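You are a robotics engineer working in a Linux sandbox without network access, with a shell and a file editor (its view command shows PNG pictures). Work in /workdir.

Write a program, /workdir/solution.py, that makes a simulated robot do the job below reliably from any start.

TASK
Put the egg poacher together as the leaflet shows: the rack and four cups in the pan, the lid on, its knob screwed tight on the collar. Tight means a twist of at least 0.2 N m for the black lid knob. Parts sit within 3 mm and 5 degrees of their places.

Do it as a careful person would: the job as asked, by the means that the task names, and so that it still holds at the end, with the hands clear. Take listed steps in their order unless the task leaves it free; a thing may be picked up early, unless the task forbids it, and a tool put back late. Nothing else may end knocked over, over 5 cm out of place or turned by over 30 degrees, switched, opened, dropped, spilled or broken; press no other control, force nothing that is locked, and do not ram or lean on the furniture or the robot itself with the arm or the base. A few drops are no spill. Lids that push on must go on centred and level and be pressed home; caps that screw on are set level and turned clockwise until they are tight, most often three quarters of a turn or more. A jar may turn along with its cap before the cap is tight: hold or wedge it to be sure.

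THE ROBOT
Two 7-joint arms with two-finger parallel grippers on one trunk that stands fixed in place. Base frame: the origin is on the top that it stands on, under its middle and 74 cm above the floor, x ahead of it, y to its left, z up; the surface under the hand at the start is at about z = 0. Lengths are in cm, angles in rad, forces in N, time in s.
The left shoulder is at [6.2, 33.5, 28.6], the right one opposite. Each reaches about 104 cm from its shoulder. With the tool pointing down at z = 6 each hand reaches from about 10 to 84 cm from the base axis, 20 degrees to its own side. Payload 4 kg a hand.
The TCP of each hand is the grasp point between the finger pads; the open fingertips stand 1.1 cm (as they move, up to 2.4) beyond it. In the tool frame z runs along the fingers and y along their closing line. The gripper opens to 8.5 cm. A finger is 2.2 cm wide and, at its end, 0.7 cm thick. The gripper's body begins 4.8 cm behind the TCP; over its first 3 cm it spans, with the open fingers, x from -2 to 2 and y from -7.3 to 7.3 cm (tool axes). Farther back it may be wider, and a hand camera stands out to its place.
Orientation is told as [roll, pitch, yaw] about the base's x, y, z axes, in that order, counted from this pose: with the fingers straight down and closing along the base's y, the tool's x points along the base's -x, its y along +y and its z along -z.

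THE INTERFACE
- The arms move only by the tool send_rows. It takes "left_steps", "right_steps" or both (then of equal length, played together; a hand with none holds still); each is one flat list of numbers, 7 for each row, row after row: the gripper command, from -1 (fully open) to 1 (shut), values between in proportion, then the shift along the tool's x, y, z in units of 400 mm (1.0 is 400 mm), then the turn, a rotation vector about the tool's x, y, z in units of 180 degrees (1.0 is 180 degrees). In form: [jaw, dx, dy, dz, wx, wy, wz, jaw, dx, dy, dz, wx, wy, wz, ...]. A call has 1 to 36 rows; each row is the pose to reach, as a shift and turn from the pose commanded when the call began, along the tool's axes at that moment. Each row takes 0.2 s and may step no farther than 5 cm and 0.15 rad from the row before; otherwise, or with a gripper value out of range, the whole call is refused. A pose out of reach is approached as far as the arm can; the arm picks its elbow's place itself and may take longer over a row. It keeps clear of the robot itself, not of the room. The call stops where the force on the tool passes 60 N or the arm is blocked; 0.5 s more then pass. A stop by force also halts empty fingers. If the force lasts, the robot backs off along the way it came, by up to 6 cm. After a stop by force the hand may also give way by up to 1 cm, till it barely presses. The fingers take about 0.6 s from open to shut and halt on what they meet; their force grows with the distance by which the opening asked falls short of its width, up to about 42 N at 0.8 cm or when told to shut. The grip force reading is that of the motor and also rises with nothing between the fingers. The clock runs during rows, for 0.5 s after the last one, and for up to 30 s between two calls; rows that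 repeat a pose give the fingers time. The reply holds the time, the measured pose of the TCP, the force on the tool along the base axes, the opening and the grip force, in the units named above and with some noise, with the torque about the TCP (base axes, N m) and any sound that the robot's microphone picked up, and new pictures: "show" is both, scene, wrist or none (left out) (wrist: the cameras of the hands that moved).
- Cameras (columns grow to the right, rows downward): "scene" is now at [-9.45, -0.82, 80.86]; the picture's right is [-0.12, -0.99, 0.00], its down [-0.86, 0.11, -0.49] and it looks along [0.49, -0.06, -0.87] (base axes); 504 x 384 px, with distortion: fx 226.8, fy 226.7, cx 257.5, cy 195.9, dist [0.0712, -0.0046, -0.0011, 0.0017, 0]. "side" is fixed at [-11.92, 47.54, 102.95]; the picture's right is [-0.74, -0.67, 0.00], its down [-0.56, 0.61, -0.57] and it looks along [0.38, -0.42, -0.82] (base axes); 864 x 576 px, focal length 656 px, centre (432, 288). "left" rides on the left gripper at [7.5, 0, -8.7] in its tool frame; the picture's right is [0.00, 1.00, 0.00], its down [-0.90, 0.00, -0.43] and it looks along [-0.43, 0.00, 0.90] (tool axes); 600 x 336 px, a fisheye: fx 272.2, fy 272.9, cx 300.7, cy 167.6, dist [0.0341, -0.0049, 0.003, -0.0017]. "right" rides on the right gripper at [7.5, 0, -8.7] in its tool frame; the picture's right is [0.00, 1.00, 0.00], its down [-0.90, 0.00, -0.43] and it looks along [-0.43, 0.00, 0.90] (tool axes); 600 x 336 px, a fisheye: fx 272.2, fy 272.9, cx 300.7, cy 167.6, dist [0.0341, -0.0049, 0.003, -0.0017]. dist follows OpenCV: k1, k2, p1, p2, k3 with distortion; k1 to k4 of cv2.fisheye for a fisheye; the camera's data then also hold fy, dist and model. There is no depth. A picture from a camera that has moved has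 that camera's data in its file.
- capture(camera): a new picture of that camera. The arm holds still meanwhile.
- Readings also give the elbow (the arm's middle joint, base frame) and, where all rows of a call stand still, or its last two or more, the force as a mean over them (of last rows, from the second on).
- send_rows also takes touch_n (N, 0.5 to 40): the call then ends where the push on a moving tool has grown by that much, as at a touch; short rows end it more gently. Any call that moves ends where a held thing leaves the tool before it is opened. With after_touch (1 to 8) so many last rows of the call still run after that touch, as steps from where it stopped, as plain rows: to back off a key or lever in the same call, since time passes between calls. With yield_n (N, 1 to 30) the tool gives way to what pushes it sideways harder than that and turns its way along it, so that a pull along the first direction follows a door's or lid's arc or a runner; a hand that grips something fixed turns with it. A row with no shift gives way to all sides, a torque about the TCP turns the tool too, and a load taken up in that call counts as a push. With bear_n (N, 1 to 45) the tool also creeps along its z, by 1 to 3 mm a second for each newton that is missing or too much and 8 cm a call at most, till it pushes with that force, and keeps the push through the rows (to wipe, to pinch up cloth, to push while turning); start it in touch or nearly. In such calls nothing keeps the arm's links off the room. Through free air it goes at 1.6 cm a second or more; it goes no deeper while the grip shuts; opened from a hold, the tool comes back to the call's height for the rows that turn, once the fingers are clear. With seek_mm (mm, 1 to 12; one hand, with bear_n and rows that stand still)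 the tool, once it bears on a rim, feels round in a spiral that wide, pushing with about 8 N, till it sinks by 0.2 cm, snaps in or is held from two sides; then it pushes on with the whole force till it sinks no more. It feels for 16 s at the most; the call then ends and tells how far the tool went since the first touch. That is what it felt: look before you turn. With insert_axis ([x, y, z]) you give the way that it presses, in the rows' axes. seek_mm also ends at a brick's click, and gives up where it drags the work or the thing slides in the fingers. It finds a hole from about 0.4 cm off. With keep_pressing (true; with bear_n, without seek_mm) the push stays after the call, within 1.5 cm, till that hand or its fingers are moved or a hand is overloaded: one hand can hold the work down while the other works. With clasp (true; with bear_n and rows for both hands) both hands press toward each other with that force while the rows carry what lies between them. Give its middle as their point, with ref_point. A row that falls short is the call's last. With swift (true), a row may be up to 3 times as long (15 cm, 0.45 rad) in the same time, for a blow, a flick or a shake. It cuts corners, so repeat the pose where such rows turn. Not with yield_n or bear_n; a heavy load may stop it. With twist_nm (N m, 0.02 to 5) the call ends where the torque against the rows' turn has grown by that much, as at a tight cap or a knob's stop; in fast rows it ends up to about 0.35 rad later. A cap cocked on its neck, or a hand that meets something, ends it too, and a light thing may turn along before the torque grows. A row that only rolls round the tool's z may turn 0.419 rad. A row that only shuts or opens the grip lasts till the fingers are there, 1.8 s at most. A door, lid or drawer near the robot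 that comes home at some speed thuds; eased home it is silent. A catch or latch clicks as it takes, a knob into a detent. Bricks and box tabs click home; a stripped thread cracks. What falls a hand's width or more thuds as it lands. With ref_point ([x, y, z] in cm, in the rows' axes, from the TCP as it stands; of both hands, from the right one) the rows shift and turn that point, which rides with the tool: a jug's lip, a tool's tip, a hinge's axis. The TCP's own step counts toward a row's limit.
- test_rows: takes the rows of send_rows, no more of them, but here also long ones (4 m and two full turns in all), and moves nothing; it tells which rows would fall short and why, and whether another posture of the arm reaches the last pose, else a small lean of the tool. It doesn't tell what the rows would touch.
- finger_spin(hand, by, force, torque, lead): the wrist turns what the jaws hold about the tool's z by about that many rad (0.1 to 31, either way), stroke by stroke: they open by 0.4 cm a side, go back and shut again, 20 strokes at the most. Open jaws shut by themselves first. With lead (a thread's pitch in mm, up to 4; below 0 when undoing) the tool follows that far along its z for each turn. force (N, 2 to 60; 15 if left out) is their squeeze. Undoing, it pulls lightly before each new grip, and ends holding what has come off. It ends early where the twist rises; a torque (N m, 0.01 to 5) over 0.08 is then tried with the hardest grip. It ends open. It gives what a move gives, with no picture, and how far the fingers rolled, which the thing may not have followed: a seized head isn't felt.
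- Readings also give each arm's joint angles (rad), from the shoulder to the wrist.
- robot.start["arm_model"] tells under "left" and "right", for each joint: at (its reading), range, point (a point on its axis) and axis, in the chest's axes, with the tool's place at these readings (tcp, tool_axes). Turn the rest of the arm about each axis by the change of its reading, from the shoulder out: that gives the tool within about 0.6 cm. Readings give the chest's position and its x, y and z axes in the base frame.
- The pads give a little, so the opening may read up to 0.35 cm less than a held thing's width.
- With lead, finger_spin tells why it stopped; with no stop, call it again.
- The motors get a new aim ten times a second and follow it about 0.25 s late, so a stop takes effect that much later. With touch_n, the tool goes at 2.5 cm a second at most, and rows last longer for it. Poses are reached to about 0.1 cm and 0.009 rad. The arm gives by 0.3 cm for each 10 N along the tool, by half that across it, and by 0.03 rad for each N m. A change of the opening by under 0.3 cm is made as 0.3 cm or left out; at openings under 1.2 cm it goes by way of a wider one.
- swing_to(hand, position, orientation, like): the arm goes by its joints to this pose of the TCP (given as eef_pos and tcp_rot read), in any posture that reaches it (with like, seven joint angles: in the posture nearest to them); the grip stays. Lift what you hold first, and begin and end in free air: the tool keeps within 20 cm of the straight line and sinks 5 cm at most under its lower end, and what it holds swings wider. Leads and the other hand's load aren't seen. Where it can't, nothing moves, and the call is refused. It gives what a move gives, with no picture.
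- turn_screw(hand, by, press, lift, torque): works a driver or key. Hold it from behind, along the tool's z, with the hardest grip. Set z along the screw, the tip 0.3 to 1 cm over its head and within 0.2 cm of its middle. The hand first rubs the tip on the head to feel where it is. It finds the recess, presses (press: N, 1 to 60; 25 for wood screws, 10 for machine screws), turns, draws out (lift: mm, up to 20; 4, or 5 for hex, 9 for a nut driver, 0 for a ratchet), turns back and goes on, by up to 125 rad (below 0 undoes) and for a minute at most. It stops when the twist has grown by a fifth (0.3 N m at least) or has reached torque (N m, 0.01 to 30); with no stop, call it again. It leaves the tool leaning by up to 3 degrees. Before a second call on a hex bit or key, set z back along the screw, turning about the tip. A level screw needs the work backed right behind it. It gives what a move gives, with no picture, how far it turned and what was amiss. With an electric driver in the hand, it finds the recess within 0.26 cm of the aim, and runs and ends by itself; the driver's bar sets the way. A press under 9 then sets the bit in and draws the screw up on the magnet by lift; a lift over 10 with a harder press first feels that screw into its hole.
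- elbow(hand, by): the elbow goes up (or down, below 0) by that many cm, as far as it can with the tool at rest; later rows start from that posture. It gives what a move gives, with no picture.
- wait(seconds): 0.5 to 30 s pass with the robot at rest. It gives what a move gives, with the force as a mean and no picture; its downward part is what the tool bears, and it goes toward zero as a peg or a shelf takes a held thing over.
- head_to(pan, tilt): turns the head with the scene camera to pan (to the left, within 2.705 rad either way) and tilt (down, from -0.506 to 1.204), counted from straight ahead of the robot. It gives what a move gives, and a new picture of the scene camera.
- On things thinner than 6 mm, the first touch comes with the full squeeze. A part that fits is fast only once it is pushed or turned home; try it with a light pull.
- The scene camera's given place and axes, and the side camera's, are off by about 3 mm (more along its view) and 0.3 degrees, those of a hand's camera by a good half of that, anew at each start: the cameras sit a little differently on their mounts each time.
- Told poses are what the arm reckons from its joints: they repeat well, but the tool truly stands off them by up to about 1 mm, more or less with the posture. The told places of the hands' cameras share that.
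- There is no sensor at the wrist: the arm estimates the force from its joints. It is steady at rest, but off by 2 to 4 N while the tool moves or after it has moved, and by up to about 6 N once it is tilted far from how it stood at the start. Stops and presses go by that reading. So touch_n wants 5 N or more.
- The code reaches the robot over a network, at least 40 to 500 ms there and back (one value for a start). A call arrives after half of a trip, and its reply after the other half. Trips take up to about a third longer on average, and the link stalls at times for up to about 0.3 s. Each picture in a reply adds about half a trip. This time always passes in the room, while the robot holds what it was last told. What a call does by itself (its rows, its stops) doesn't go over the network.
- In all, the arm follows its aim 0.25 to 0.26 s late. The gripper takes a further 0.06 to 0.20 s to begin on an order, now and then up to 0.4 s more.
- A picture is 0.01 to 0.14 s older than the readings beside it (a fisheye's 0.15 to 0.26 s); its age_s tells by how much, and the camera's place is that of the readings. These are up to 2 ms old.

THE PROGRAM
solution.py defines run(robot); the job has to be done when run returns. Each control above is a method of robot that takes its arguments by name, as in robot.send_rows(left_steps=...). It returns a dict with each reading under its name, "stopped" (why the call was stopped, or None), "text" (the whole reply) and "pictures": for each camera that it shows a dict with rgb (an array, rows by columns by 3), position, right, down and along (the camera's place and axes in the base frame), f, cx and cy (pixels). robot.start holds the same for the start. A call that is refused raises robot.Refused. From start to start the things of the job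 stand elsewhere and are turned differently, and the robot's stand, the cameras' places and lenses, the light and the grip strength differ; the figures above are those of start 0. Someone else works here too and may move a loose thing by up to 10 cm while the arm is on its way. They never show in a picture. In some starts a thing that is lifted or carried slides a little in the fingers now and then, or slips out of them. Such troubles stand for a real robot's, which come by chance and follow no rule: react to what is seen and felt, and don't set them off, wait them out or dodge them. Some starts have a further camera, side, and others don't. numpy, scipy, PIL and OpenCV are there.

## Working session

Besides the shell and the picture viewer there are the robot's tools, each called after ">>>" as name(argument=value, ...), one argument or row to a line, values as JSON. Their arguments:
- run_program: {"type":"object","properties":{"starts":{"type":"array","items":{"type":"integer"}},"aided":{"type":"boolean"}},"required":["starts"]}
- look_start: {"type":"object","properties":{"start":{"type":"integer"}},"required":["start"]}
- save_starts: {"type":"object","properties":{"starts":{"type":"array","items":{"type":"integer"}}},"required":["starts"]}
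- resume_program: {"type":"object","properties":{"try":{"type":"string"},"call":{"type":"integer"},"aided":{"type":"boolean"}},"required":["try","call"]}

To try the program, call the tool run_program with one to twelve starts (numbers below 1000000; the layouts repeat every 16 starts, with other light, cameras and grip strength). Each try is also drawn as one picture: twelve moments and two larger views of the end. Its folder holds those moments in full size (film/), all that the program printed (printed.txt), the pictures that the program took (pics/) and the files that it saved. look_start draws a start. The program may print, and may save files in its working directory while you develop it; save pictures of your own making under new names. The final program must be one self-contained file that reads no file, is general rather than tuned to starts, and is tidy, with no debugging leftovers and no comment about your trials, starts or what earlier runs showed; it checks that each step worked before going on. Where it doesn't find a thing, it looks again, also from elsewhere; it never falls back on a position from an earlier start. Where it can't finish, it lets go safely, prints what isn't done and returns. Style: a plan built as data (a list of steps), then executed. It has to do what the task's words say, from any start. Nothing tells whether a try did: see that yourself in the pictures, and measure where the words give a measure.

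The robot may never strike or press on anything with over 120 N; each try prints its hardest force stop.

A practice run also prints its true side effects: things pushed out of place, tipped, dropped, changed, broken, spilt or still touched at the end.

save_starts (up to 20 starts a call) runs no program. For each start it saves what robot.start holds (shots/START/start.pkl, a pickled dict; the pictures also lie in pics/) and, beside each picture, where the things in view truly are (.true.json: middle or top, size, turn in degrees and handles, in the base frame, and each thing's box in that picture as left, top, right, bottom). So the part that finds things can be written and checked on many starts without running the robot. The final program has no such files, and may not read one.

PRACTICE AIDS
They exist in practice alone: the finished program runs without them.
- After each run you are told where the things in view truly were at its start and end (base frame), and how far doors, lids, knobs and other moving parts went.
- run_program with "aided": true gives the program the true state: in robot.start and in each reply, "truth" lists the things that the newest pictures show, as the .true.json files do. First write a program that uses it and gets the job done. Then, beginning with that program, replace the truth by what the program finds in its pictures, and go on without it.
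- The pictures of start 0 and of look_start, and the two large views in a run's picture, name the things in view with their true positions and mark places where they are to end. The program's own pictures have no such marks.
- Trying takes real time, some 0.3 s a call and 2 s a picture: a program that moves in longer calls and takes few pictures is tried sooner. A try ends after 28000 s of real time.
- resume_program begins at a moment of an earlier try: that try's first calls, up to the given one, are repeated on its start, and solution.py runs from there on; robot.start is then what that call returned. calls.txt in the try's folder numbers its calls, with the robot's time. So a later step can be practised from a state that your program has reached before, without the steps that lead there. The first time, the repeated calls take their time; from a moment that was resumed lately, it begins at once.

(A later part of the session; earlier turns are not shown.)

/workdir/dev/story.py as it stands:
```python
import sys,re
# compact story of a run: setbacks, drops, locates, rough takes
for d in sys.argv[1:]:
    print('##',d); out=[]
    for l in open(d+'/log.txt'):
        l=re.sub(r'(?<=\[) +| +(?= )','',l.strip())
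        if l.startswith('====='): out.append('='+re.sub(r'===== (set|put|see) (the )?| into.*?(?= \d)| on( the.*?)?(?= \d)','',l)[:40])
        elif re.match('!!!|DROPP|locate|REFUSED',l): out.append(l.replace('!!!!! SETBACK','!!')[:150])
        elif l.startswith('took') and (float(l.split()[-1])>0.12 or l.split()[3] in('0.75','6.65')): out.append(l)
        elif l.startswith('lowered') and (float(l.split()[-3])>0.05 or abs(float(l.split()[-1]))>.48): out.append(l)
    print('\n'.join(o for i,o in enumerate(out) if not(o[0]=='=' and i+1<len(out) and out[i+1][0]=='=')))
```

>>> run_program(
  starts=[72,73,74,75,76,77,78,79,80,81,82,83],
  aided=true,
)

```text
start 72: the program ran to its end; ended at 549 s after 332 calls; force stops 0; side effects: none; picture: runs/017_start72/film.png
truly, at the start (base frame, cm): poacher pan middle [35.6, -0.1, 2.8], turned -91.0 degrees; poacher rack middle [48.9, 31.8, 1.4], turned 3.0 degrees; poaching cup middle [13.3, 7.0, 2.3], turned 51.0 degrees; poaching cup middle [22.7, 22.4, 2.3], turned -137.0 degrees; poaching cup middle [27.3, 38.0, 2.3], turned -31.0 degrees; poaching cup middle [14.1, -10.5, 2.3], turned 17.0 degrees; glass poacher lid middle [43.8, -27.5, 3.3], turned -87.0 degrees; steel lid collar middle [21.6, -29.2, 0.5], turned 80.0 degrees; black lid knob middle [45.4, -46.1, 1.4], turned -38.0 degrees; egg poacher leaflet middle [66.4, -1.2, 13.3], turned -90.0 degrees
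truly, at the end (base frame, cm): poacher pan middle [35.7, -0.1, 2.8], turned -91.0 degrees; poacher rack middle [35.7, -0.1, 5.8], turned -1.0 degrees; poaching cup middle [32.0, 3.8, 4.4], turned 135.0 degrees; poaching cup middle [31.9, -3.9, 4.4], turned -136.0 degrees; poaching cup middle [39.5, -3.9, 4.4], turned -46.0 degrees; poaching cup middle [39.5, 3.5, 4.4], turned 43.0 degrees; glass poacher lid middle [35.7, -0.2, 8.2], turned -61.0 degrees; steel lid collar middle [35.6, -0.2, 9.7], turned 135.0 degrees; black lid knob middle [35.7, -0.2, 11.6], turned 58.0 degrees; egg poacher leaflet middle [66.4, -1.2, 13.3], turned -90.0 degrees
let go and take the hands away: the right arm has no way to its rest
let go and take the hands away: the right arm has no way to its rest
let go and take the hands away: the right arm has no way to its rest
Not done: let go and take the hands away
real s 1003 sim 410.8

start 73: the program ran to its end; ended at 989 s after 485 calls; force stops 0; side effects: none; picture: runs/017_start73/film.png
truly, at the start (base frame, cm): poacher pan middle [38.4, -7.8, 2.8], turned -84.0 degrees; poacher rack middle [46.4, 31.8, 1.4], turned 136.0 degrees; poaching cup middle [17.7, -3.3, 2.3], turned 26.0 degrees; poaching cup middle [10.3, 7.2, 2.3], turned -98.0 degrees; poaching cup middle [14.1, 21.4, 2.3], turned 172.0 degrees; poaching cup middle [16.8, -21.7, 2.3], turned -25.0 degrees; glass poacher lid middle [39.3, -42.1, 3.3], turned -83.0 degrees; steel lid collar middle [23.2, -36.5, 0.5], turned -23.0 degrees; black lid knob middle [19.7, -45.1, 1.4], turned 52.0 degrees; egg poacher leaflet middle [65.3, -13.4, 13.3], turned -86.0 degrees
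truly, at the end (base frame, cm): poacher pan middle [38.4, -7.8, 2.8], turned -84.0 degrees; poacher rack middle [38.4, -7.8, 5.8], turned 96.0 degrees; poaching cup middle [42.5, -11.2, 4.4], turned -39.0 degrees; poaching cup middle [35.1, -11.9, 4.4], turned -130.0 degrees; poaching cup middle [34.4, -4.3, 4.4], turned 140.0 degrees; poaching cup middle [41.9, -3.7, 4.4], turned 51.0 degrees; glass poacher lid middle [38.5, -7.9, 8.2], turned -46.0 degrees; steel lid collar middle [38.5, -7.8, 9.7], turned -17.0 degrees; black lid knob middle [38.5, -7.9, 11.6], turned 87.0 degrees
set the rack into the pan: the rack slipped out of the fingers
put the collar on the lid's stud: the fingers did not close on the collar
put the knob on the stud: the knob slipped out of the fingers
The egg poacher is put together.
real s 1471 sim 829.8

start 74: the program ran to its end; ended at 671 s after 379 calls; force stops 0; side effects: none; picture: runs/017_start74/film.png
truly, at the start (base frame, cm): poacher pan middle [35.4, -10.6, 2.8], turned -90.0 degrees; poacher rack middle [43.4, 16.9, 1.4], turned -70.0 degrees; poaching cup middle [18.6, 4.4, 2.3], turned -38.0 degrees; poaching cup middle [22.2, 17.7, 2.3], turned 42.0 degrees; poaching cup middle [21.7, 30.4, 2.3], turned -58.0 degrees; poaching cup middle [27.0, -33.4, 2.3], turned 8.0 degrees; glass poacher lid middle [44.4, -37.1, 3.3], turned -179.0 degrees; steel lid collar middle [14.2, -19.7, 0.5], turned -46.0 degrees; black lid knob middle [16.0, -27.3, 1.4], turned 76.0 degrees; egg poacher leaflet middle [67.2, -11.5, 13.3], turned -90.0 degrees
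truly, at the end (base frame, cm): poacher pan middle [35.4, -10.7, 2.8], turned -90.0 degrees; poacher rack middle [35.5, -10.7, 5.8], turned -90.0 degrees; poaching cup middle [31.7, -14.4, 4.4], turned -136.0 degrees; poaching cup middle [39.2, -14.4, 4.4], turned -45.0 degrees; poaching cup middle [31.8, -7.0, 4.4], turned 135.0 degrees; poaching cup middle [39.2, -7.0, 4.4], turned 45.0 degrees; glass poacher lid middle [35.4, -10.8, 8.2], turned 171.0 degrees; steel lid collar middle [35.4, -10.8, 9.7], turned 5.0 degrees; black lid knob middle [35.4, -10.8, 11.6], turned 52.0 degrees
set cup 4 into the rack: the cup is not where it was
The egg poacher is put together.
real s 1094 sim 524.1

start 75: the program ran to its end; ended at 769 s after 385 calls; force stops 0; side effects: none; picture: runs/017_start75/film.png
truly, at the start (base frame, cm): poacher pan middle [30.4, -15.6, 2.8], turned -90.0 degrees; poacher rack middle [38.7, 14.4, 1.4], turned -77.0 degrees; poaching cup middle [5.8, -14.1, 2.3], turned -101.0 degrees; poaching cup middle [18.4, 9.2, 2.3], turned -16.0 degrees; poaching cup middle [2.8, 12.6, 2.3], turned -171.0 degrees; poaching cup middle [17.7, -39.0, 2.3], turned 159.0 degrees; glass poacher lid middle [38.1, -46.4, 3.3], turned -103.0 degrees; steel lid collar middle [16.0, -48.9, 0.5], turned 17.0 degrees; black lid knob middle [24.3, -62.4, 1.4], turned -179.0 degrees; egg poacher leaflet middle [61.8, -15.6, 13.3], turned -90.0 degrees
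truly, at the end (base frame, cm): poacher pan middle [30.3, -15.6, 2.8], turned -90.0 degrees; poacher rack middle [30.3, -15.5, 5.8], turned -90.0 degrees; poaching cup middle [26.5, -19.4, 4.4], turned -134.0 degrees; poaching cup middle [34.1, -19.3, 4.4], turned -45.0 degrees; poaching cup middle [26.5, -11.8, 4.4], turned 135.0 degrees; poaching cup middle [34.1, -11.8, 4.4], turned 45.0 degrees; glass poacher lid middle [30.2, -15.6, 8.2], turned -113.0 degrees; steel lid collar middle [30.2, -15.6, 9.8], turned 17.0 degrees; black lid knob middle [43.1, -17.3, 1.6], turned -47.0 degrees
set the rack into the pan: the rack has been moved
put the knob on the stud: the knob slipped out of the fingers
put the knob on the stud: the fingers met something above the knob
put the knob on the stud: the fingers met something above the knob
put the knob on the stud: the fingers met something above the knob
put the knob on the stud: the left arm has no way to its rest
put the knob on the stud: the left arm has no way to its rest
put the knob on the stud: no arm can get there
put the knob on the stud: no arm can get there
put the knob on the stud: the left arm has no way to its rest
put the knob on the stud: the left arm has no way to its rest
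put the knob on the stud: the left arm has no way to its rest
put the knob on the stud: the left arm has no way to its rest
let go and take the hands away: the left arm has no way to its rest
let go and take the hands away: the left arm has no way to its rest
let go and take the hands away: the left arm has no way to its rest
Not done: put the knob on the stud; screw the knob tight; let go and take the hands away
real s 927 sim 768.7

start 76: the program ran to its end; ended at 1645 s after 717 calls; force stops 0; side effects: none; picture: runs/017_start76/film.png
truly, at the start (base frame, cm): poacher pan middle [35.4, 9.4, 2.8], turned -90.0 degrees; poacher rack middle [43.4, 36.9, 1.4], turned -70.0 degrees; poaching cup middle [9.2, 22.0, 2.3], turned 23.0 degrees; poaching cup middle [17.2, 37.5, 2.3], turned 179.0 degrees; poaching cup middle [28.0, 42.8, 2.3], turned -60.0 degrees; poaching cup middle [14.5, 0.9, 2.3], turned 173.0 degrees; glass poacher lid middle [43.2, -20.7, 3.3], turned -83.0 degrees; steel lid collar middle [15.5, -13.2, 0.5], turned 62.0 degrees; black lid knob middle [12.1, -22.1, 1.4], turned -100.0 degrees; egg poacher leaflet middle [66.8, 9.4, 13.3], turned -90.0 degrees
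truly, at the end (base frame, cm): poacher pan middle [35.4, 9.3, 2.8], turned -91.0 degrees; poacher rack middle [35.5, 9.3, 5.8], turned -91.0 degrees; poaching cup middle [31.7, 5.6, 4.4], turned -136.0 degrees; poaching cup middle [39.2, 13.0, 4.4], turned 44.0 degrees; poaching cup middle [39.3, 5.5, 4.4], turned -47.0 degrees; poaching cup middle [31.7, 13.2, 4.4], turned 134.0 degrees; glass poacher lid middle [35.5, 9.1, 8.2], turned -36.0 degrees; steel lid collar middle [35.5, 9.1, 9.7], turned 7.0 degrees; black lid knob middle [35.5, 9.1, 11.6], turned -71.0 degrees
set cup 2 into the rack: the cup slipped out of the fingers
put the collar on the lid's stud: the collar slipped out of the fingers
put the collar on the lid's stud: the collar is not where it was
put the collar on the lid's stud: the collar sits askew
put the collar on the lid's stud: the collar slipped out of the fingers
put the knob on the stud: the knob slipped out of the fingers
The egg poacher is put together.
real s 2301 sim 1450.4

start 77: the program ran to its end; ended at 606 s after 344 calls; force stops 0; side effects: none; picture: runs/017_start77/film.png
truly, at the start (base frame, cm): poacher pan middle [38.2, -1.0, 2.8], turned -175.0 degrees; poacher rack middle [43.4, 26.9, 1.4], turned -70.0 degrees; poaching cup middle [16.9, 8.5, 2.3], turned 13.0 degrees; poaching cup middle [23.7, 31.3, 2.3], turned 41.0 degrees; poaching cup middle [38.7, 49.6, 2.3], turned 16.0 degrees; poaching cup middle [23.0, -25.6, 2.3], turned -98.0 degrees; glass poacher lid middle [42.8, -26.5, 3.3], turned -80.0 degrees; steel lid collar middle [25.0, -34.8, 0.5], turned -105.0 degrees; black lid knob middle [17.7, -35.5, 1.4], turned 36.0 degrees; egg poacher leaflet middle [66.8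, -0.6, 13.3], turned -90.0 degrees
truly, at the end (base frame, cm): poacher pan middle [38.2, -0.9, 2.8], turned -174.0 degrees; poacher rack middle [38.2, -0.9, 5.8], turned -84.0 degrees; poaching cup middle [41.7, 3.2, 4.4], turned 50.0 degrees; poaching cup middle [34.1, 2.5, 4.4], turned 140.0 degrees; poaching cup middle [42.4, -4.4, 4.4], turned -40.0 degrees; poaching cup middle [34.8, -5.1, 4.4], turned -129.0 degrees; glass poacher lid middle [38.3, -1.1, 8.2], turned -11.0 degrees; steel lid collar middle [38.3, -1.1, 9.7], turned -21.0 degrees; black lid knob middle [38.3, -1.1, 11.6], turned 20.0 degrees
set the rack into the pan: the rack has been moved
The egg poacher is put together.
real s 1054 sim 444.8

start 78: the program ran to its end; ended at 745 s after 361 calls; force stops 0; side effects: none; picture: runs/017_start78/film.png
truly, at the start (base frame, cm): poacher pan middle [39.0, -21.5, 2.8], turned 178.0 degrees; poacher rack middle [39.4, 3.9, 1.4], turned -94.0 degrees; poaching cup middle [12.2, -15.9, 2.3], turned -34.0 degrees; poaching cup middle [13.7, 4.7, 2.3], turned 57.0 degrees; poaching cup middle [15.1, 20.4, 2.3], turned -138.0 degrees; poaching cup middle [18.4, -40.0, 2.3], turned -18.0 degrees; glass poacher lid middle [39.3, -47.8, 3.3], turned -91.0 degrees; steel lid collar middle [16.7, -64.5, 0.5], turned -24.0 degrees; black lid knob middle [32.7, -64.5, 1.4], turned -137.0 degrees; egg poacher leaflet middle [65.7, -18.9, 13.3], turned -87.0 degrees
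truly, at the end (base frame, cm): poacher pan middle [39.2, -21.7, 2.8], turned 179.0 degrees; poacher rack middle [39.3, -21.7, 5.8], turned -92.0 degrees; poaching cup middle [35.3, -25.5, 4.4], turned -136.0 degrees; poaching cup middle [43.1, -18.0, 4.4], turned 43.0 degrees; poaching cup middle [42.9, -25.6, 4.4], turned -46.0 degrees; poaching cup middle [35.5, -17.7, 4.4], turned 133.0 degrees; glass poacher lid middle [39.3, -21.8, 8.2], turned 18.0 degrees; steel lid collar middle [39.3, -21.9, 9.7], turned 11.0 degrees; black lid knob middle [39.3, -21.8, 11.6], turned -26.0 degrees
The egg poacher is put together.
real s 1257 sim 568.5

start 79: the program ran to its end; ended at 578 s after 382 calls; force stops 0; side effects: none; picture: runs/017_start79/film.png
truly, at the start (base frame, cm): poacher pan middle [36.3, -10.0, 2.8], turned -2.0 degrees; poacher rack middle [55.9, 23.2, 1.4], turned 93.0 degrees; poaching cup middle [34.9, 7.5, 2.3], turned -8.0 degrees; poaching cup middle [17.2, 8.0, 2.3], turned 6.0 degrees; poaching cup middle [11.3, 21.8, 2.3], turned -48.0 degrees; poaching cup middle [13.5, -21.7, 2.3], turned 67.0 degrees; glass poacher lid middle [44.7, -40.8, 3.3], turned -90.0 degrees; steel lid collar middle [29.0, -48.0, 0.5], turned -41.0 degrees; black lid knob middle [29.0, -41.3, 1.4], turned -164.0 degrees; egg poacher leaflet middle [66.8, -10.6, 13.3], turned -90.0 degrees
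truly, at the end (base frame, cm): poacher pan middle [36.4, -10.3, 2.8], turned -3.0 degrees; poacher rack middle [36.4, -10.3, 5.8], turned 87.0 degrees; poaching cup middle [40.0, -14.3, 4.4], turned -47.0 degrees; poaching cup middle [40.4, -6.6, 4.4], turned 42.0 degrees; poaching cup middle [32.5, -13.8, 4.4], turned -138.0 degrees; poaching cup middle [32.9, -6.3, 4.4], turned 132.0 degrees; glass poacher lid middle [36.5, -10.4, 8.2], turned -32.0 degrees; steel lid collar middle [36.4, -10.4, 9.7], turned 53.0 degrees; black lid knob middle [36.5, -10.4, 11.6], turned 169.0 degrees
set the rack into the pan: the pan is not where it was
set the rack into the pan: the pan is not where it was
set cup 1 into the rack: the cup slipped out of the fingers
set cup 2 into the rack: the cup has been moved
The egg poacher is put together.
real s 1022 sim 435.6

start 80: the program ran to its end; ended at 637 s after 365 calls; force stops 0; side effects: none; picture: runs/017_start80/film.png
truly, at the start (base frame, cm): poacher pan middle [38.8, -15.4, 2.8], turned 89.0 degrees; poacher rack middle [46.3, 29.9, 1.4], turned 144.0 degrees; poaching cup middle [39.5, 6.2, 2.3], turned 22.0 degrees; poaching cup middle [11.2, 9.3, 2.3], turned 80.0 degrees; poaching cup middle [18.5, 24.5, 2.3], turned 46.0 degrees; poaching cup middle [11.2, -17.4, 2.3], turned 110.0 degrees; glass poacher lid middle [52.2, -46.9, 3.3], turned -74.0 degrees; steel lid collar middle [16.5, -30.0, 0.5], turned -70.0 degrees; black lid knob middle [29.8, -38.3, 1.4], turned 166.0 degrees; egg poacher leaflet middle [65.6, -10.1, 13.3], turned -88.0 degrees
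truly, at the end (base frame, cm): poacher pan middle [38.9, -15.5, 2.8], turned 89.0 degrees; poacher rack middle [38.8, -15.5, 5.8], turned 90.0 degrees; poaching cup middle [42.6, -19.3, 4.4], turned -45.0 degrees; poaching cup middle [35.1, -19.2, 4.4], turned -136.0 degrees; poaching cup middle [42.6, -12.0, 4.4], turned 43.0 degrees; poaching cup middle [35.2, -11.7, 4.4], turned 135.0 degrees; glass poacher lid middle [39.1, -15.6, 8.2], turned 19.0 degrees; steel lid collar middle [39.1, -15.6, 9.7], turned -59.0 degrees; black lid knob middle [39.1, -15.6, 11.6], turned -162.0 degrees
set cup 2 into the rack: the cup slipped out of the fingers
The egg poacher is put together.
real s 1107 sim 484.8

start 81: the program ran to its end; ended at 580 s after 359 calls; force stops 0; side effects: none; picture: runs/017_start81/film.png
truly, at the start (base frame, cm): poacher pan middle [35.4, -20.6, 2.8], turned -90.0 degrees; poacher rack middle [42.6, 6.8, 1.4], turned -81.0 degrees; poaching cup middle [8.4, -12.0, 2.3], turned 35.0 degrees; poaching cup middle [24.5, 9.9, 2.3], turned -99.0 degrees; poaching cup middle [14.6, 22.8, 2.3], turned 0.0 degrees; poaching cup middle [18.9, -10.5, 2.3], turned -93.0 degrees; glass poacher lid middle [43.7, -51.3, 3.3], turned -86.0 degrees; steel lid collar middle [28.5, -38.9, 0.5], turned 169.0 degrees; black lid knob middle [13.9, -28.5, 1.4], turned -114.0 degrees; egg poacher leaflet middle [66.8, -20.6, 13.3], turned -90.0 degrees
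truly, at the end (base frame, cm): poacher pan middle [35.4, -20.6, 2.8], turned -90.0 degrees; poacher rack middle [35.5, -20.6, 5.8], turned 180.0 degrees; poaching cup middle [39.2, -17.0, 4.4], turned 44.0 degrees; poaching cup middle [39.2, -24.3, 4.4], turned -45.0 degrees; poaching cup middle [31.7, -16.7, 4.4], turned 135.0 degrees; poaching cup middle [31.7, -24.5, 4.4], turned -135.0 degrees; glass poacher lid middle [35.4, -20.8, 8.2], turned 39.0 degrees; steel lid collar middle [35.4, -20.7, 9.7], turned 159.0 degrees; black lid knob middle [35.4, -20.8, 11.6], turned -92.0 degrees
The egg poacher is put together.
real s 998 sim 429.6

start 82: the program ran to its end; ended at 607 s after 340 calls; force stops 0; side effects: none; picture: runs/017_start82/film.png
truly, at the start (base frame, cm): poacher pan middle [39.9, -9.7, 2.8], turned -178.0 degrees; poacher rack middle [44.4, 13.9, 1.4], turned -90.0 degrees; poaching cup middle [15.8, -2.0, 2.3], turned 6.0 degrees; poaching cup middle [7.6, 15.8, 2.3], turned 51.0 degrees; poaching cup middle [27.2, 31.2, 2.3], turned -17.0 degrees; poaching cup middle [26.7, -31.1, 2.3], turned -6.0 degrees; glass poacher lid middle [44.6, -42.6, 3.3], turned -92.0 degrees; steel lid collar middle [16.8, -38.7, 0.5], turned 94.0 degrees; black lid knob middle [16.3, -27.8, 1.4], turned -69.0 degrees; egg poacher leaflet middle [66.8, -10.6, 13.3], turned -90.0 degrees
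truly, at the end (base frame, cm): poacher pan middle [40.1, -9.9, 2.8], turned -180.0 degrees; poacher rack middle [40.1, -9.9, 5.8], turned -180.0 degrees; poaching cup middle [36.3, -13.7, 4.4], turned -135.0 degrees; poaching cup middle [36.3, -6.2, 4.4], turned 135.0 degrees; poaching cup middle [44.0, -13.7, 4.4], turned -44.0 degrees; poaching cup middle [44.0, -6.1, 4.4], turned 46.0 degrees; glass poacher lid middle [40.2, -10.0, 8.2], turned -97.0 degrees; steel lid collar middle [40.2, -10.0, 9.7], turned 109.0 degrees; black lid knob middle [40.2, -10.0, 11.6], turned -66.0 degrees
The egg poacher is put together.
real s 1081 sim 454.5

start 83: the program ran to its end; ended at 519 s after 336 calls; force stops 0; side effects: none; picture: runs/017_start83/film.png
truly, at the start (base frame, cm): poacher pan middle [38.0, -16.7, 2.8], turned -178.0 degrees; poacher rack middle [43.6, 10.9, 1.4], turned -79.0 degrees; poaching cup middle [24.3, 2.3, 2.3], turned 2.0 degrees; poaching cup middle [14.7, 15.7, 2.3], turned -105.0 degrees; poaching cup middle [16.5, 27.7, 2.3], turned -65.0 degrees; poaching cup middle [14.5, -19.2, 2.3], turned -77.0 degrees; glass poacher lid middle [43.0, -43.4, 3.3], turned -95.0 degrees; steel lid collar middle [32.2, -60.1, 0.5], turned -128.0 degrees; black lid knob middle [19.1, -52.1, 1.4], turned -104.0 degrees; egg poacher leaflet middle [66.8, -15.6, 13.3], turned -90.0 degrees
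truly, at the end (base frame, cm): poacher pan middle [38.0, -16.9, 2.8], turned -179.0 degrees; poacher rack middle [38.0, -17.0, 5.8], turned -89.0 degrees; poaching cup middle [42.0, -20.6, 4.4], turned -43.0 degrees; poaching cup middle [34.3, -20.8, 4.4], turned -134.0 degrees; poaching cup middle [34.2, -13.2, 4.4], turned 136.0 degrees; poaching cup middle [41.7, -13.1, 4.4], turned 46.0 degrees; glass poacher lid middle [37.9, -17.1, 8.2], turned -32.0 degrees; steel lid collar middle [37.9, -17.1, 9.7], turned 11.0 degrees; black lid knob middle [37.9, -17.1, 11.6], turned -122.0 degrees
The egg poacher is put together.
real s 1018 sim 375.9
```

```bash
cd /workdir/runs; python3 ../dev/story.py 017_start73 017_start74 017_start75 017_start76 017_start79 | cut -c1-170; grep -c REFUSED 017_*/log.txt; tail -12 017_start72/log.txt | cut -c1-220
```

```text
## 017_start73
=rack 40.5
!! the rack slipped out of the fingers
locate rack near [46.39 31.72 0. ] support 0.97 mid [46.4 31.72 1.54] tilt/yaw [2. 47.] true ([46.4, 31.8, 1.4], 0, 136.0)
=cup 3 242.0
took cup grip 6.65 reads 6.56 16.8 lean 0.01 tilt 0.00
lowered [36. 18. 0.] tilt 0.00 short 0.75
locate cup near [36.03 18.03 0.75] support 0.97 mid [35.86 18.06 2.4 ] tilt/yaw [3. 150.] true ([35.9, 18.1, 2.3], 0, 150.0)
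=cup 4 373.2
took cup grip 0.75 reads 0.88 28.1 lean 0.26 tilt 0.00
lowered [36. 18. 0.] tilt 0.00 short 1.31
locate cup near [36.03 18.04 1.32] support 0.93 mid [36.69 17.58 2.38] tilt/yaw [2. -117.] true ([36.7, 17.6, 2.3], 0, -117.0)
=collar 550.9
!! the fingers did not close on the collar
locate collar near [23.11 -36.55 0. ] support 1.00 mid [23.84 -37.25 0.45] tilt/yaw [1. 148.] true ([23.8, -37.3, 0.5], 0, -10.0)
=knob 654.3
!! the knob slipped out of the fingers
locate knob near [19.52 -45.25 0. ] support 0.98 mid [26.48 -49.52 1.79] tilt/yaw [95. -125.] true ([26.4, -49.6, 1.8], 96, 61.0)
took knob grip 3.55 reads 3.55 28.9 lean 0.93 tilt 1.66
====== let go and take the hands away 978
## 017_start74
=cup 4 203.6
!! the cup is not where it was
locate cup near [21.67 30.32 0. ] support 0.69 mid [18.69 23.35 2.3 ] tilt/yaw [0. -53.] true ([18.6, 23.4, 2.3], 0, -54.0)
locate cup near [18.5 23.5 0. ] support 0.99 mid [18.6 23.34 2.3 ] tilt/yaw [0. -52.] true ([18.6, 23.4, 2.3], 0, -54.0)
====== let go and take the hands away 658
## 017_start75
=rack 38.1
!! the rack has been moved
=cup 2 133.6
!! it found no way there; nothing moved
REFUSED swing_to it found no way there; nothing moved (array([0. , -0.35, 0. , 1.05, 0. , 1.8 , 0. ]), array([0.36, 0.29, 0.02, 2.15, -0.02, 0.69, 0.4
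=cup 3 183.9
took cup grip 0.75 reads 0.84 31.4 lean 0.30 tilt 0.00
lowered [36. 15. 0.] tilt 0.00 short 1.55
locate cup near [36.05 15.02 1.55] support 0.99 mid [36.94 15.44 2.3 ] tilt/yaw [0. -174.] true ([37.0, 15.4, 2.3], 0, -177.0)
=knob 442.2
!! the knob slipped out of the fingers
locate knob near [37.16 -40.11 0. ] support 0.77 mid [30.86 -27.52 4.1 ] tilt/yaw [40. -35.] true ([43.1, -17.3, 1.6], 67, -47.0)
locate knob near [43.5 -17. 0. ] support 0.91 mid [43.02 -17.21 1.55] tilt/yaw [69. -5.] true ([43.1, -17.3, 1.6], 67, -47.0)
!! the fingers met something above the knob
locate knob near [42.93 -18.51 1.05] support 0.68 mid [43.02 -17.24 1.55] tilt/yaw [69. 133.] true ([43.1, -17.3, 1.6], 67, -47.0)
!! the fingers met something above the knob
locate knob near [42.92 -18.55 1.05] support 0.90 mid [42.96 -17.23 1.55] tilt/yaw [69. -13.] true ([43.1, -17.3, 1.6], 67, -47.0)
!! the fingers met something above the knob
locate knob near [42.88 -18.54 1.05] support 0.74 mid [42.98 -17.2 1.55] tilt/yaw [69. 152.] true ([43.1, -17.3, 1.6], 67, -47.0)
!! the left arm has no way to its rest
!! the left arm has no way to its rest
!! no arm can get there
!! no arm can get there
!! the left arm has no way to its rest
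!! the left arm has no way to its rest
!! the left arm has no way to its rest
!! the left arm has no way to its rest
====== let go and take the hands away 768
!! the left arm has no way to its rest
!! the left arm has no way to its rest
!! the left arm has no way to its rest
## 017_start76
=cup 2 137.4
took cup grip 0.75 reads 0.82 32.5 lean 0.26 tilt 0.00
lowered [24. -6. 0.] tilt 0.00 short 1.43
locate cup near [23.99 -6.03 1.43] support 0.93 mid [24.87 -7.09 2.35] tilt/yaw [1. -166.] true ([24.9, -7.1, 2.3], 0, -168.0)
!! the cup slipped out of the fingers
locate cup near [31.58 12.46 0. ] support 0.78 mid [31.68 12.77 5.81] tilt/yaw [38. 139.] true ([31.7, 12.7, 5.7], 36, 139.0)
took cup grip 0.75 reads 0.86 32.8 lean 0.40 tilt 0.66
lowered [24. -6. 0.] tilt 0.00 short 0.59
locate cup near [23.88 -6.01 0.59] support 0.97 mid [24.11 -6.04 2.32] tilt/yaw [1. 88.] true ([24.1, -6.1, 2.3], 0, 90.0)
=cup 3 447.2
took cup grip 0.75 reads 0.82 32.9 lean 0.27 tilt 0.01
lowered [24. -6. 0.] tilt 0.00 short 1.45
locate cup near [23.98 -6.02 1.47] support 0.95 mid [24.98 -7.1 2.34] tilt/yaw [1. -165.] true ([25.0, -7.1, 2.3], 0, -168.0)
=cup 4 596.3
took cup grip 0.75 reads 0.9 33.1 lean 0.30 tilt 0.01
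=collar 752.7
!! the collar slipped out of the fingers
locate collar near [26.13 -5.91 0. ] support 0.55 mid [28.85 3.24 4.45] tilt/yaw [40. 172.] true ([21.3, 8.3, 0.5], 180, 96.0)
locate collar near [21.5 8.5 0. ] support 0.81 mid [21.23 8.34 0.45] tilt/yaw [3. 104.] true ([21.3, 8.3, 0.5], 180, 96.0)
!! the collar is not where it was
locate collar near [21.2 8.33 0. ] support 0.84 mid [21.24 8.29 0.45] tilt/yaw [0. 165.] true ([21.3, 8.3, 0.5], 180, 96.0)
!! the collar sits askew
locate collar near [35.43 9.39 9.3 ] support 0.69 mid [35.5 9.18 9.59] tilt/yaw [17. -58.] true ([35.4, 9.4, 9.8], 180, 93.0)
locate collar near [4.5 30.5 0. ] support 0.18 mid [-0.19 32.1 1.09] tilt/yaw [35. -46.] true ([35.4, 9.4, 9.8], 180, 93.0)
took collar grip 4.0 reads 4.13 32.9 lean 0.16 tilt 0.30
!! the collar slipped out of the fingers
locate collar near [39.01 -15.03 0. ] support 0.98 mid [39.03 -7.72 0.45] tilt/yaw [0. -72.] true ([39.0, -7.7, 0.5], 0, 24.0)
=knob 1163.6
!! the knob slipped out of the fingers
locate knob near [16.8 -19.48 0. ] support 0.99 mid [19.86 -19.5 1.43] tilt/yaw [175. 179.] true ([19.9, -19.5, 1.4], 180, -52.0)
took knob grip 3.55 reads 3.55 33.2 lean 0.87 tilt 3.06
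lowered [40.12 -16.93 1.29] tilt 1.33 short 0.10
locate knob near [40.12 -16.9 1.39] support 0.98 mid [39.82 -15.99 1.57] tilt/yaw [71. -157.] true ([39.8, -16.0, 1.6], 70, 42.0)
took knob grip 3.55 reads 3.55 31.8 lean 0.51 tilt 1.24
====== let go and take the hands away 163
## 017_start79
=rack 33.7
!! the pan is not where it was
!! the pan is not where it was
=cup 1 78.1
!! the cup slipped out of the fingers
locate cup near [34.85 7.15 0. ] support 0.97 mid [34.83 7.34 2.31] tilt/yaw [0. -5.] true ([34.8, 7.3, 2.3], 0, -6.0)
=cup 2 160.2
!! the cup has been moved
====== let go and take the hands away 566
017_start72/log.txt:0
017_start73/log.txt:0
017_start74/log.txt:0
017_start75/log.txt:1
017_start76/log.txt:0
017_start77/log.txt:0
017_start78/log.txt:0
017_start79/log.txt:0
017_start80/log.txt:0
017_start81/log.txt:0
017_start82/log.txt:0
017_start83/log.txt:0
325    rest Mz 0.17 F [2.4, -1.4, -0.3] [0.7, 4.0, 13.5]
326 541.5 send_ l 2  [35.65, -0.2, 13.19] [0.007, -0.002, -2.73] w 3.56 29.4 F [1.8, -1.1, -0.1] Mz 0.24  
327    rest Mz 0.18 F [1.6, -1.0, 0.0] [0.6, 4.3, 13.4]
328 544.2 send_ l 1  [35.65, -0.21, 13.19] [0.007, -0.002, -2.749] w 4.81 0.1 F [1.8, -0.9, -0.5] Mz -0.25  
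329    rest Mz -0.24 F [1.8, -0.9, -0.4] [0.6, 4.3, 13.5]
330 546.7 send_ l 3  [35.68, -0.13, 19.59] [0.009, -0.002, -2.749] w 4.81 0.1 F [1.1, -0.5, -0.6] Mz -0.14  
331 548.0 send_ r 3  [26.55, 2.78, 19.2] [0.004, -0.796, -0.264] w 1.47 0.1 F [0.3, 2.7, 1.1] Mz -0.28  
===== let go and take the hands away 548.0
332 548.9 send_ r 1  [26.57, 2.75, 19.74] [0.005, -0.799, -0.265] w 1.47 0.1 F [0.0, 1.9, 0.3] Mz -0.15  
!!!!! SETBACK the right arm has no way to its rest
!!!!! SETBACK the right arm has no way to its rest
!!!!! SETBACK the right arm has no way to its rest
```

```bash
cd /workdir/runs; awk '/===== put the knob/{f=1} f' 017_start75/log.txt | cut -c1-190 | head -110
```

```text
===== put the knob on the stud 442.2
264 446.9 swing r 0.04  [24.76, -62.17, 13.79] [0.0, -0.005, 0.52] w 5.24 0.1 F [-0.9, -0.6, -0.2] Mz 0.07  
265 448.1 send_ r 1  [24.78, -62.17, 13.8] [-0.002, -0.005, 0.522] w 8.52 0.0 F [-0.9, -0.6, -0.2] Mz 0.08  
    track knob true [ 24.3 -62.4   0. ] belief-true [-0.07 -0.02  0.  ] yaw 0.0 tilt 0.0 / 0 moved [0.08 0.09 0.  ] fits (1.00 1.00 0.02)
268 452.2 swing r 0.05  [24.2, -62.44, 13.36] [0.002, -0.002, 0.263] w 8.52 0.0 F [0.6, -1.7, 0.9] Mz 0.15  
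269 453.5 send_ r 1  [24.2, -62.44, 13.34] [0.002, -0.002, 0.262] w 5.24 0.1 F [-0.2, -1.6, 0.0] Mz 0.14  
270 454.7 send_ r 2  [24.27, -62.41, 7.42] [-0.001, 0.004, 0.264] w 5.24 0.1 F [-1.9, -1.7, -0.6] Mz 0.21  
    track knob true [ 24.3 -62.4   0. ] belief-true [-0.09 -0.01  0.  ] yaw 0.0 tilt 0.0 / 0 moved [-0.01  0.01  0.  ] fits (1.00 0.85 0.02)
273 457.3 send_ r 1  [24.2, -62.4, 6.35] [0.004, -0.002, 0.262] w 5.24 0.1 F [0.0, 0.5, 0.6] Mz 0.16  
274 459.5 send_ r 7 {'touch_n': 8.0} [24.2, -62.39, 2.89] [0.004, -0.002, 0.263] w 5.24 0.1 F [-0.5, -1.0, -0.8] Mz 0.18  
275 460.9 send_ r 1  [24.2, -62.41, 2.87] [-0.004, 0.004, 0.263] w 3.56 30.7 F [-0.3, 0.4, 1.3] Mz 0.06  
276 462.2 send_ r 3  [24.24, -62.51, 4.92] [-0.004, 0.004, 0.262] w 3.56 31.1 F [-0.9, -1.1, -0.4] Mz -0.12  
    took knob grip 3.55 reads 3.56 31.1 lean 0.01 tilt 0.00
    gauge knob true [ 24.4 -62.5   2. ] belief-true [-0.18  0.04  0.05] yaw 0.0 tilt 0.0 / 0 moved [-0.04  0.05 -0.  ] fits (0.83 0.82 0.03)
279 465.3 send_ r 3  [24.16, -62.44, 13.37] [-0.004, 0.004, 0.263] w 3.56 30.8 F [-0.5, -1.1, -1.1] Mz -0.21  
280 467.6 swing r 0.56  [37.18, -40.13, 15.12] [-0.004, 0.005, 0.88] w 0.0 24.9 F [-1.1, -1.1, 0.3] Mz -0.06 stopped (right hand): the held thing left the tool; the commanded pose is now the
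!!!!! SETBACK the knob slipped out of the fingers
281 469.0 send_ r 1  [37.12, -40.47, 15.13] [-0.003, 0.007, 0.866] w 1.2 0.1 F [-0.4, 0.8, -0.8] Mz -0.13  
282 473.1 swing r 0.03  [33.82, -45.95, 20.63] [0.0, -0.302, 1.044] w 1.2 0.1 F [-1.0, -0.5, -0.7] Mz -0.29  
283 474.6 send_ r 1  [33.83, -45.92, 20.7] [0.0, -0.302, 1.044] w 8.52 0.1 F [-1.5, 0.1, -1.2] Mz -0.35  
286 481.1 swing r 0.0  [43.85, -40.06, 20.66] [0.002, -0.297, 3.14] w 8.52 0.0 F [-0.3, 0.0, 0.6] Mz -0.13  
289 487.9 swing r 0.16  [33.81, -34.26, 20.73] [0.002, -0.297, -1.049] w 8.52 0.0 F [0.4, 0.0, 1.3] Mz 0.09  
    locate knob near [ 37.16 -40.11   0.  ] support 0.77 mid [ 30.86 -27.52   4.1 ] tilt/yaw [ 40. -35.] true ([43.1, -17.3, 1.6], 67, -47.0)
292 511.1 swing r 0.02  [30.25, -32.85, 67.38] [0.0, 0.64, -3.136] w 8.52 0.0 F [-2.2, -0.8, -2.2] Mz 0.14  
301 525.0 swing r 0.07  [40.11, -22.79, 20.65] [0.002, -0.304, 1.044] w 8.52 0.2 F [-0.4, -1.2, 0.3] Mz 0.01  
304 532.1 swing r 0.03  [45.0, -17.02, 21.92] [0.002, -0.003, 3.14] w 8.52 0.1 F [-1.4, -0.1, -1.5] Mz 0.0  
307 539.2 swing r 0.04  [40.08, -11.21, 20.66] [0.002, -0.302, -1.051] w 8.52 0.3 F [-1.4, -2.0, 0.1] Mz 0.06  
    track lid true [ 30.5  -15.4    4.95] belief-true [-0.19 -0.08 -0.05] yaw 0.0 tilt 0.0 / 0 moved [-0.09 -0.05  0.  ] fits (0.84 0.86 0.03)
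    locate knob near [ 43.5 -17.    0. ] support 0.91 mid [ 43.02 -17.21   1.55] tilt/yaw [69. -5.] true ([43.1, -17.3, 1.6], 67, -47.0)
310 565.0 swing r 0.01  [43.35, -15.81, 17.2] [-0.237, -0.586, -1.433] w 8.52 0.1 F [0.1, 0.7, 2.5] Mz 0.06  
311 566.3 send_ r 1  [43.34, -15.8, 17.19] [-0.237, -0.586, -1.431] w 5.2 0.0 F [0.4, 0.7, 2.6] Mz 0.03  
312 567.7 send_ r 3  [44.41, -15.87, 8.77] [-0.239, -0.59, -1.431] w 5.2 0.1 F [1.3, 0.3, 1.8] Mz 0.0  
313 568.6 send_ r 1  [44.32, -15.78, 7.91] [-0.237, -0.586, -1.431] w 5.2 0.1 F [3.6, -2.0, 2.9] Mz -0.05  
314 570.0 send_ r 11 {'touch_n': 8.0} [44.24, -15.79, 7.51] [-0.237, -0.586, -1.431] w 5.2 0.1 F [2.1, 0.2, 0.1] Mz -0.07 stopped in row 3 (right hand): the force on the tool changed by as m
!!!!! SETBACK the fingers met something above the knob
315 571.6 send_ r 4  [44.08, -15.81, 18.18] [-0.224, -0.583, -1.44] w 5.2 0.0 F [0.4, -0.4, -0.6] Mz -0.13  
316 577.7 swing r 0.04  [46.25, -24.35, 20.65] [0.004, -0.299, 2.097] w 5.2 0.0 F [-1.4, -0.4, -0.7] Mz -0.31  
317 579.0 send_ r 1  [46.25, -24.34, 20.63] [0.004, -0.299, 2.098] w 8.52 0.0 F [-1.4, -0.5, -0.5] Mz -0.32  
320 585.7 swing r 0.03  [46.3, -12.69, 20.69] [0.0, -0.297, -2.096] w 8.52 0.0 F [0.6, -0.7, 0.8] Mz -0.26  
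323 590.8 swing r 0.03  [30.23, -32.91, 67.37] [0.001, 0.644, -3.14] w 8.52 0.1 F [-1.3, -1.2, 0.5] Mz 0.05  
324 597.0 swing l 0.05  [36.19, -18.47, 20.68] [-0.002, -0.299, 0.002] w 8.52 0.0 F [-1.0, -0.4, 2.2] Mz -0.08  
    track lid true [ 30.2  -15.6    4.95] belief-true [-0.13  0.02 -0.05] yaw 0.0 tilt 0.0 / 0 moved [-0.24 -0.1   0.  ] fits (0.89 0.84 0.03)
    locate knob near [ 42.93 -18.51   1.05] support 0.68 mid [ 43.02 -17.24   1.55] tilt/yaw [ 69. 133.] true ([43.1, -17.3, 1.6], 67, -47.0)
327 620.3 swing l 0.01  [30.29, 32.86, 67.37] [0.001, 0.642, -3.14] w 8.52 0.0 F [-0.3, -0.6, -0.3] Mz -0.18  
336 638.7 swing r 0.04  [43.44, -15.93, 17.43] [-0.379, -0.423, -1.349] w 8.52 0.0 F [1.8, -1.4, 1.8] Mz -0.14  
337 640.2 send_ r 1  [43.46, -15.94, 17.46] [-0.377, -0.42, -1.351] w 5.2 0.1 F [1.8, -1.4, 2.0] Mz -0.14  
338 641.6 send_ r 3  [45.6, -15.78, 8.85] [-0.382, -0.422, -1.34] w 5.2 0.0 F [0.6, 0.5, 1.5] Mz -0.17  
339 642.6 send_ r 1  [45.24, -15.78, 8.03] [-0.38, -0.422, -1.34] w 5.2 0.0 F [1.2, 0.3, 1.6] Mz -0.03  
340 644.8 send_ r 11 {'touch_n': 8.0} [44.63, -15.86, 5.9] [-0.381, -0.421, -1.349] w 5.2 0.1 F [2.1, 0.1, 2.7] Mz -0.04 stopped in row 7 (right hand): the force on the tool changed by as mu
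!!!!! SETBACK the fingers met something above the knob
341 646.6 send_ r 5  [44.43, -15.85, 18.59] [-0.377, -0.419, -1.351] w 5.2 0.0 F [1.2, -0.6, 0.2] Mz -0.33  
342 651.7 swing r 0.01  [44.44, -18.55, 21.91] [-0.002, -0.002, 3.138] w 5.2 0.1 F [0.1, 0.2, -0.6] Mz -0.14  
343 653.1 send_ r 1  [44.44, -18.54, 21.91] [-0.002, -0.002, 3.14] w 8.52 0.0 F [0.2, 0.0, -0.5] Mz -0.13  
346 660.0 swing r 0.04  [39.56, -12.67, 20.71] [0.004, -0.302, -1.044] w 8.52 0.0 F [-0.2, -1.0, -0.1] Mz 0.24  
349 671.3 swing r 0.01  [39.57, -24.41, 20.67] [-0.003, -0.298, 1.047] w 8.52 0.0 F [-2.7, -0.3, -0.8] Mz -0.06  
    track lid true [ 30.2  -15.6    4.95] belief-true [-0.11 -0.   -0.05] yaw 0.0 tilt 0.0 / 0 moved [ 0.02 -0.03  0.  ] fits (0.85 0.84 0.02)
    locate knob near [ 42.92 -18.55   1.05] support 0.90 mid [ 42.96 -17.23   1.55] tilt/yaw [ 69. -13.] true ([43.1, -17.3, 1.6], 67, -47.0)
352 693.7 swing r 0.02  [43.4, -16.2, 17.41] [0.333, 0.285, 1.738] w 8.52 0.0 F [1.1, -1.3, 1.7] Mz -0.22  
353 695.0 send_ r 1  [43.39, -16.15, 17.41] [0.335, 0.283, 1.737] w 5.2 0.1 F [0.7, -1.7, 1.8] Mz -0.22  
354 696.4 send_ r 3  [45.39, -16.06, 8.87] [0.337, 0.284, 1.736] w 5.2 0.1 F [0.5, -0.4, 1.2] Mz 0.03  
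355 697.5 send_ r 1  [44.95, -16.08, 8.04] [0.335, 0.285, 1.737] w 5.2 0.1 F [0.7, -0.5, 1.8] Mz -0.01  
356 699.6 send_ r 11 {'touch_n': 8.0} [44.51, -16.08, 6.11] [0.335, 0.283, 1.737] w 5.2 0.0 F [3.0, -0.7, -0.8] Mz -0.14 stopped in row 7 (right hand): the force on the tool changed by as mu
!!!!! SETBACK the fingers met something above the knob
357 701.3 send_ r 5  [44.34, -16.17, 18.52] [0.333, 0.283, 1.737] w 5.2 0.0 F [-0.2, 0.8, -0.3] Mz 0.02  
358 709.3 swing r 0.03  [46.25, -12.77, 20.73] [0.002, -0.304, -2.094] w 5.2 0.1 F [0.3, -0.9, 1.0] Mz -0.03  
359 710.6 send_ r 1  [46.25, -12.77, 20.74] [0.002, -0.302, -2.096] w 8.52 0.1 F [0.6, -0.9, 1.0] Mz -0.06  
362 716.6 swing r 0.07  [37.12, -15.21, 20.68] [-0.003, -0.302, -0.524] w 8.52 0.1 F [0.6, -0.5, -0.1] Mz 0.12  
365 726.5 swing r 0.03  [46.26, -24.35, 20.73] [0.0, -0.295, 2.098] w 8.52 0.0 F [-0.4, -1.2, -0.1] Mz -0.23  
    track lid true [ 30.2  -15.6    4.95] belief-true [-0.19 -0.05 -0.05] yaw 0.0 tilt 0.0 / 0 moved [-0.08 -0.05  0.  ] fits (0.92 0.88 0.02)
    locate knob near [ 42.88 -18.54   1.05] support 0.74 mid [ 42.98 -17.2    1.55] tilt/yaw [ 69. 152.] true ([43.1, -17.3, 1.6], 67, -47.0)
368 744.7 swing r 0.02  [30.32, -32.86, 67.35] [-0.005, 0.64, 3.135] w 8.52 0.0 F [-1.3, -1.0, -1.2] Mz 0.09  
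377 755.0 swing l 0.0  [-2.06, 9.47, 53.61] [0.024, 0.656, 2.284] w 8.52 0.1 F [-1.3, -0.2, 1.2] Mz -0.11  
378 760.4 swing l 0.08  [-15.07, 10.78, 50.58] [-0.604, 0.169, -0.109] w 8.52 0.2 F [0.4, -1.7, 1.5] Mz -0.02  
379 763.7 swing l 0.07  [-19.38, 2.71, 17.95] [0.002, -0.602, -0.527] w 8.52 0.1 F [-2.9, -1.1, 0.8] Mz 0.04  
382 767.5 swing l 0.02  [-20.88, -2.99, 17.98] [0.004, -0.6, -0.004] w 8.52 0.0 F [-1.4, -0.3, 0.5] Mz -0.14  
!!!!! SETBACK the left arm has no way to its rest
!!!!! SETBACK the left arm has no way to its rest
!!!!! SETBACK no arm can get there
!!!!! SETBACK no arm can get there
!!!!! SETBACK the left arm has no way to its rest
!!!!! SETBACK the left arm has no way to its rest
!!!!! SETBACK the left arm has no way to its rest
!!!!! SETBACK the left arm has no way to its rest
===== let go and take the hands away 768.7
!!!!! SETBACK the left arm has no way to its rest
!!!!! SETBACK the left arm has no way to its rest
!!!!! SETBACK the left arm has no way to its rest
```

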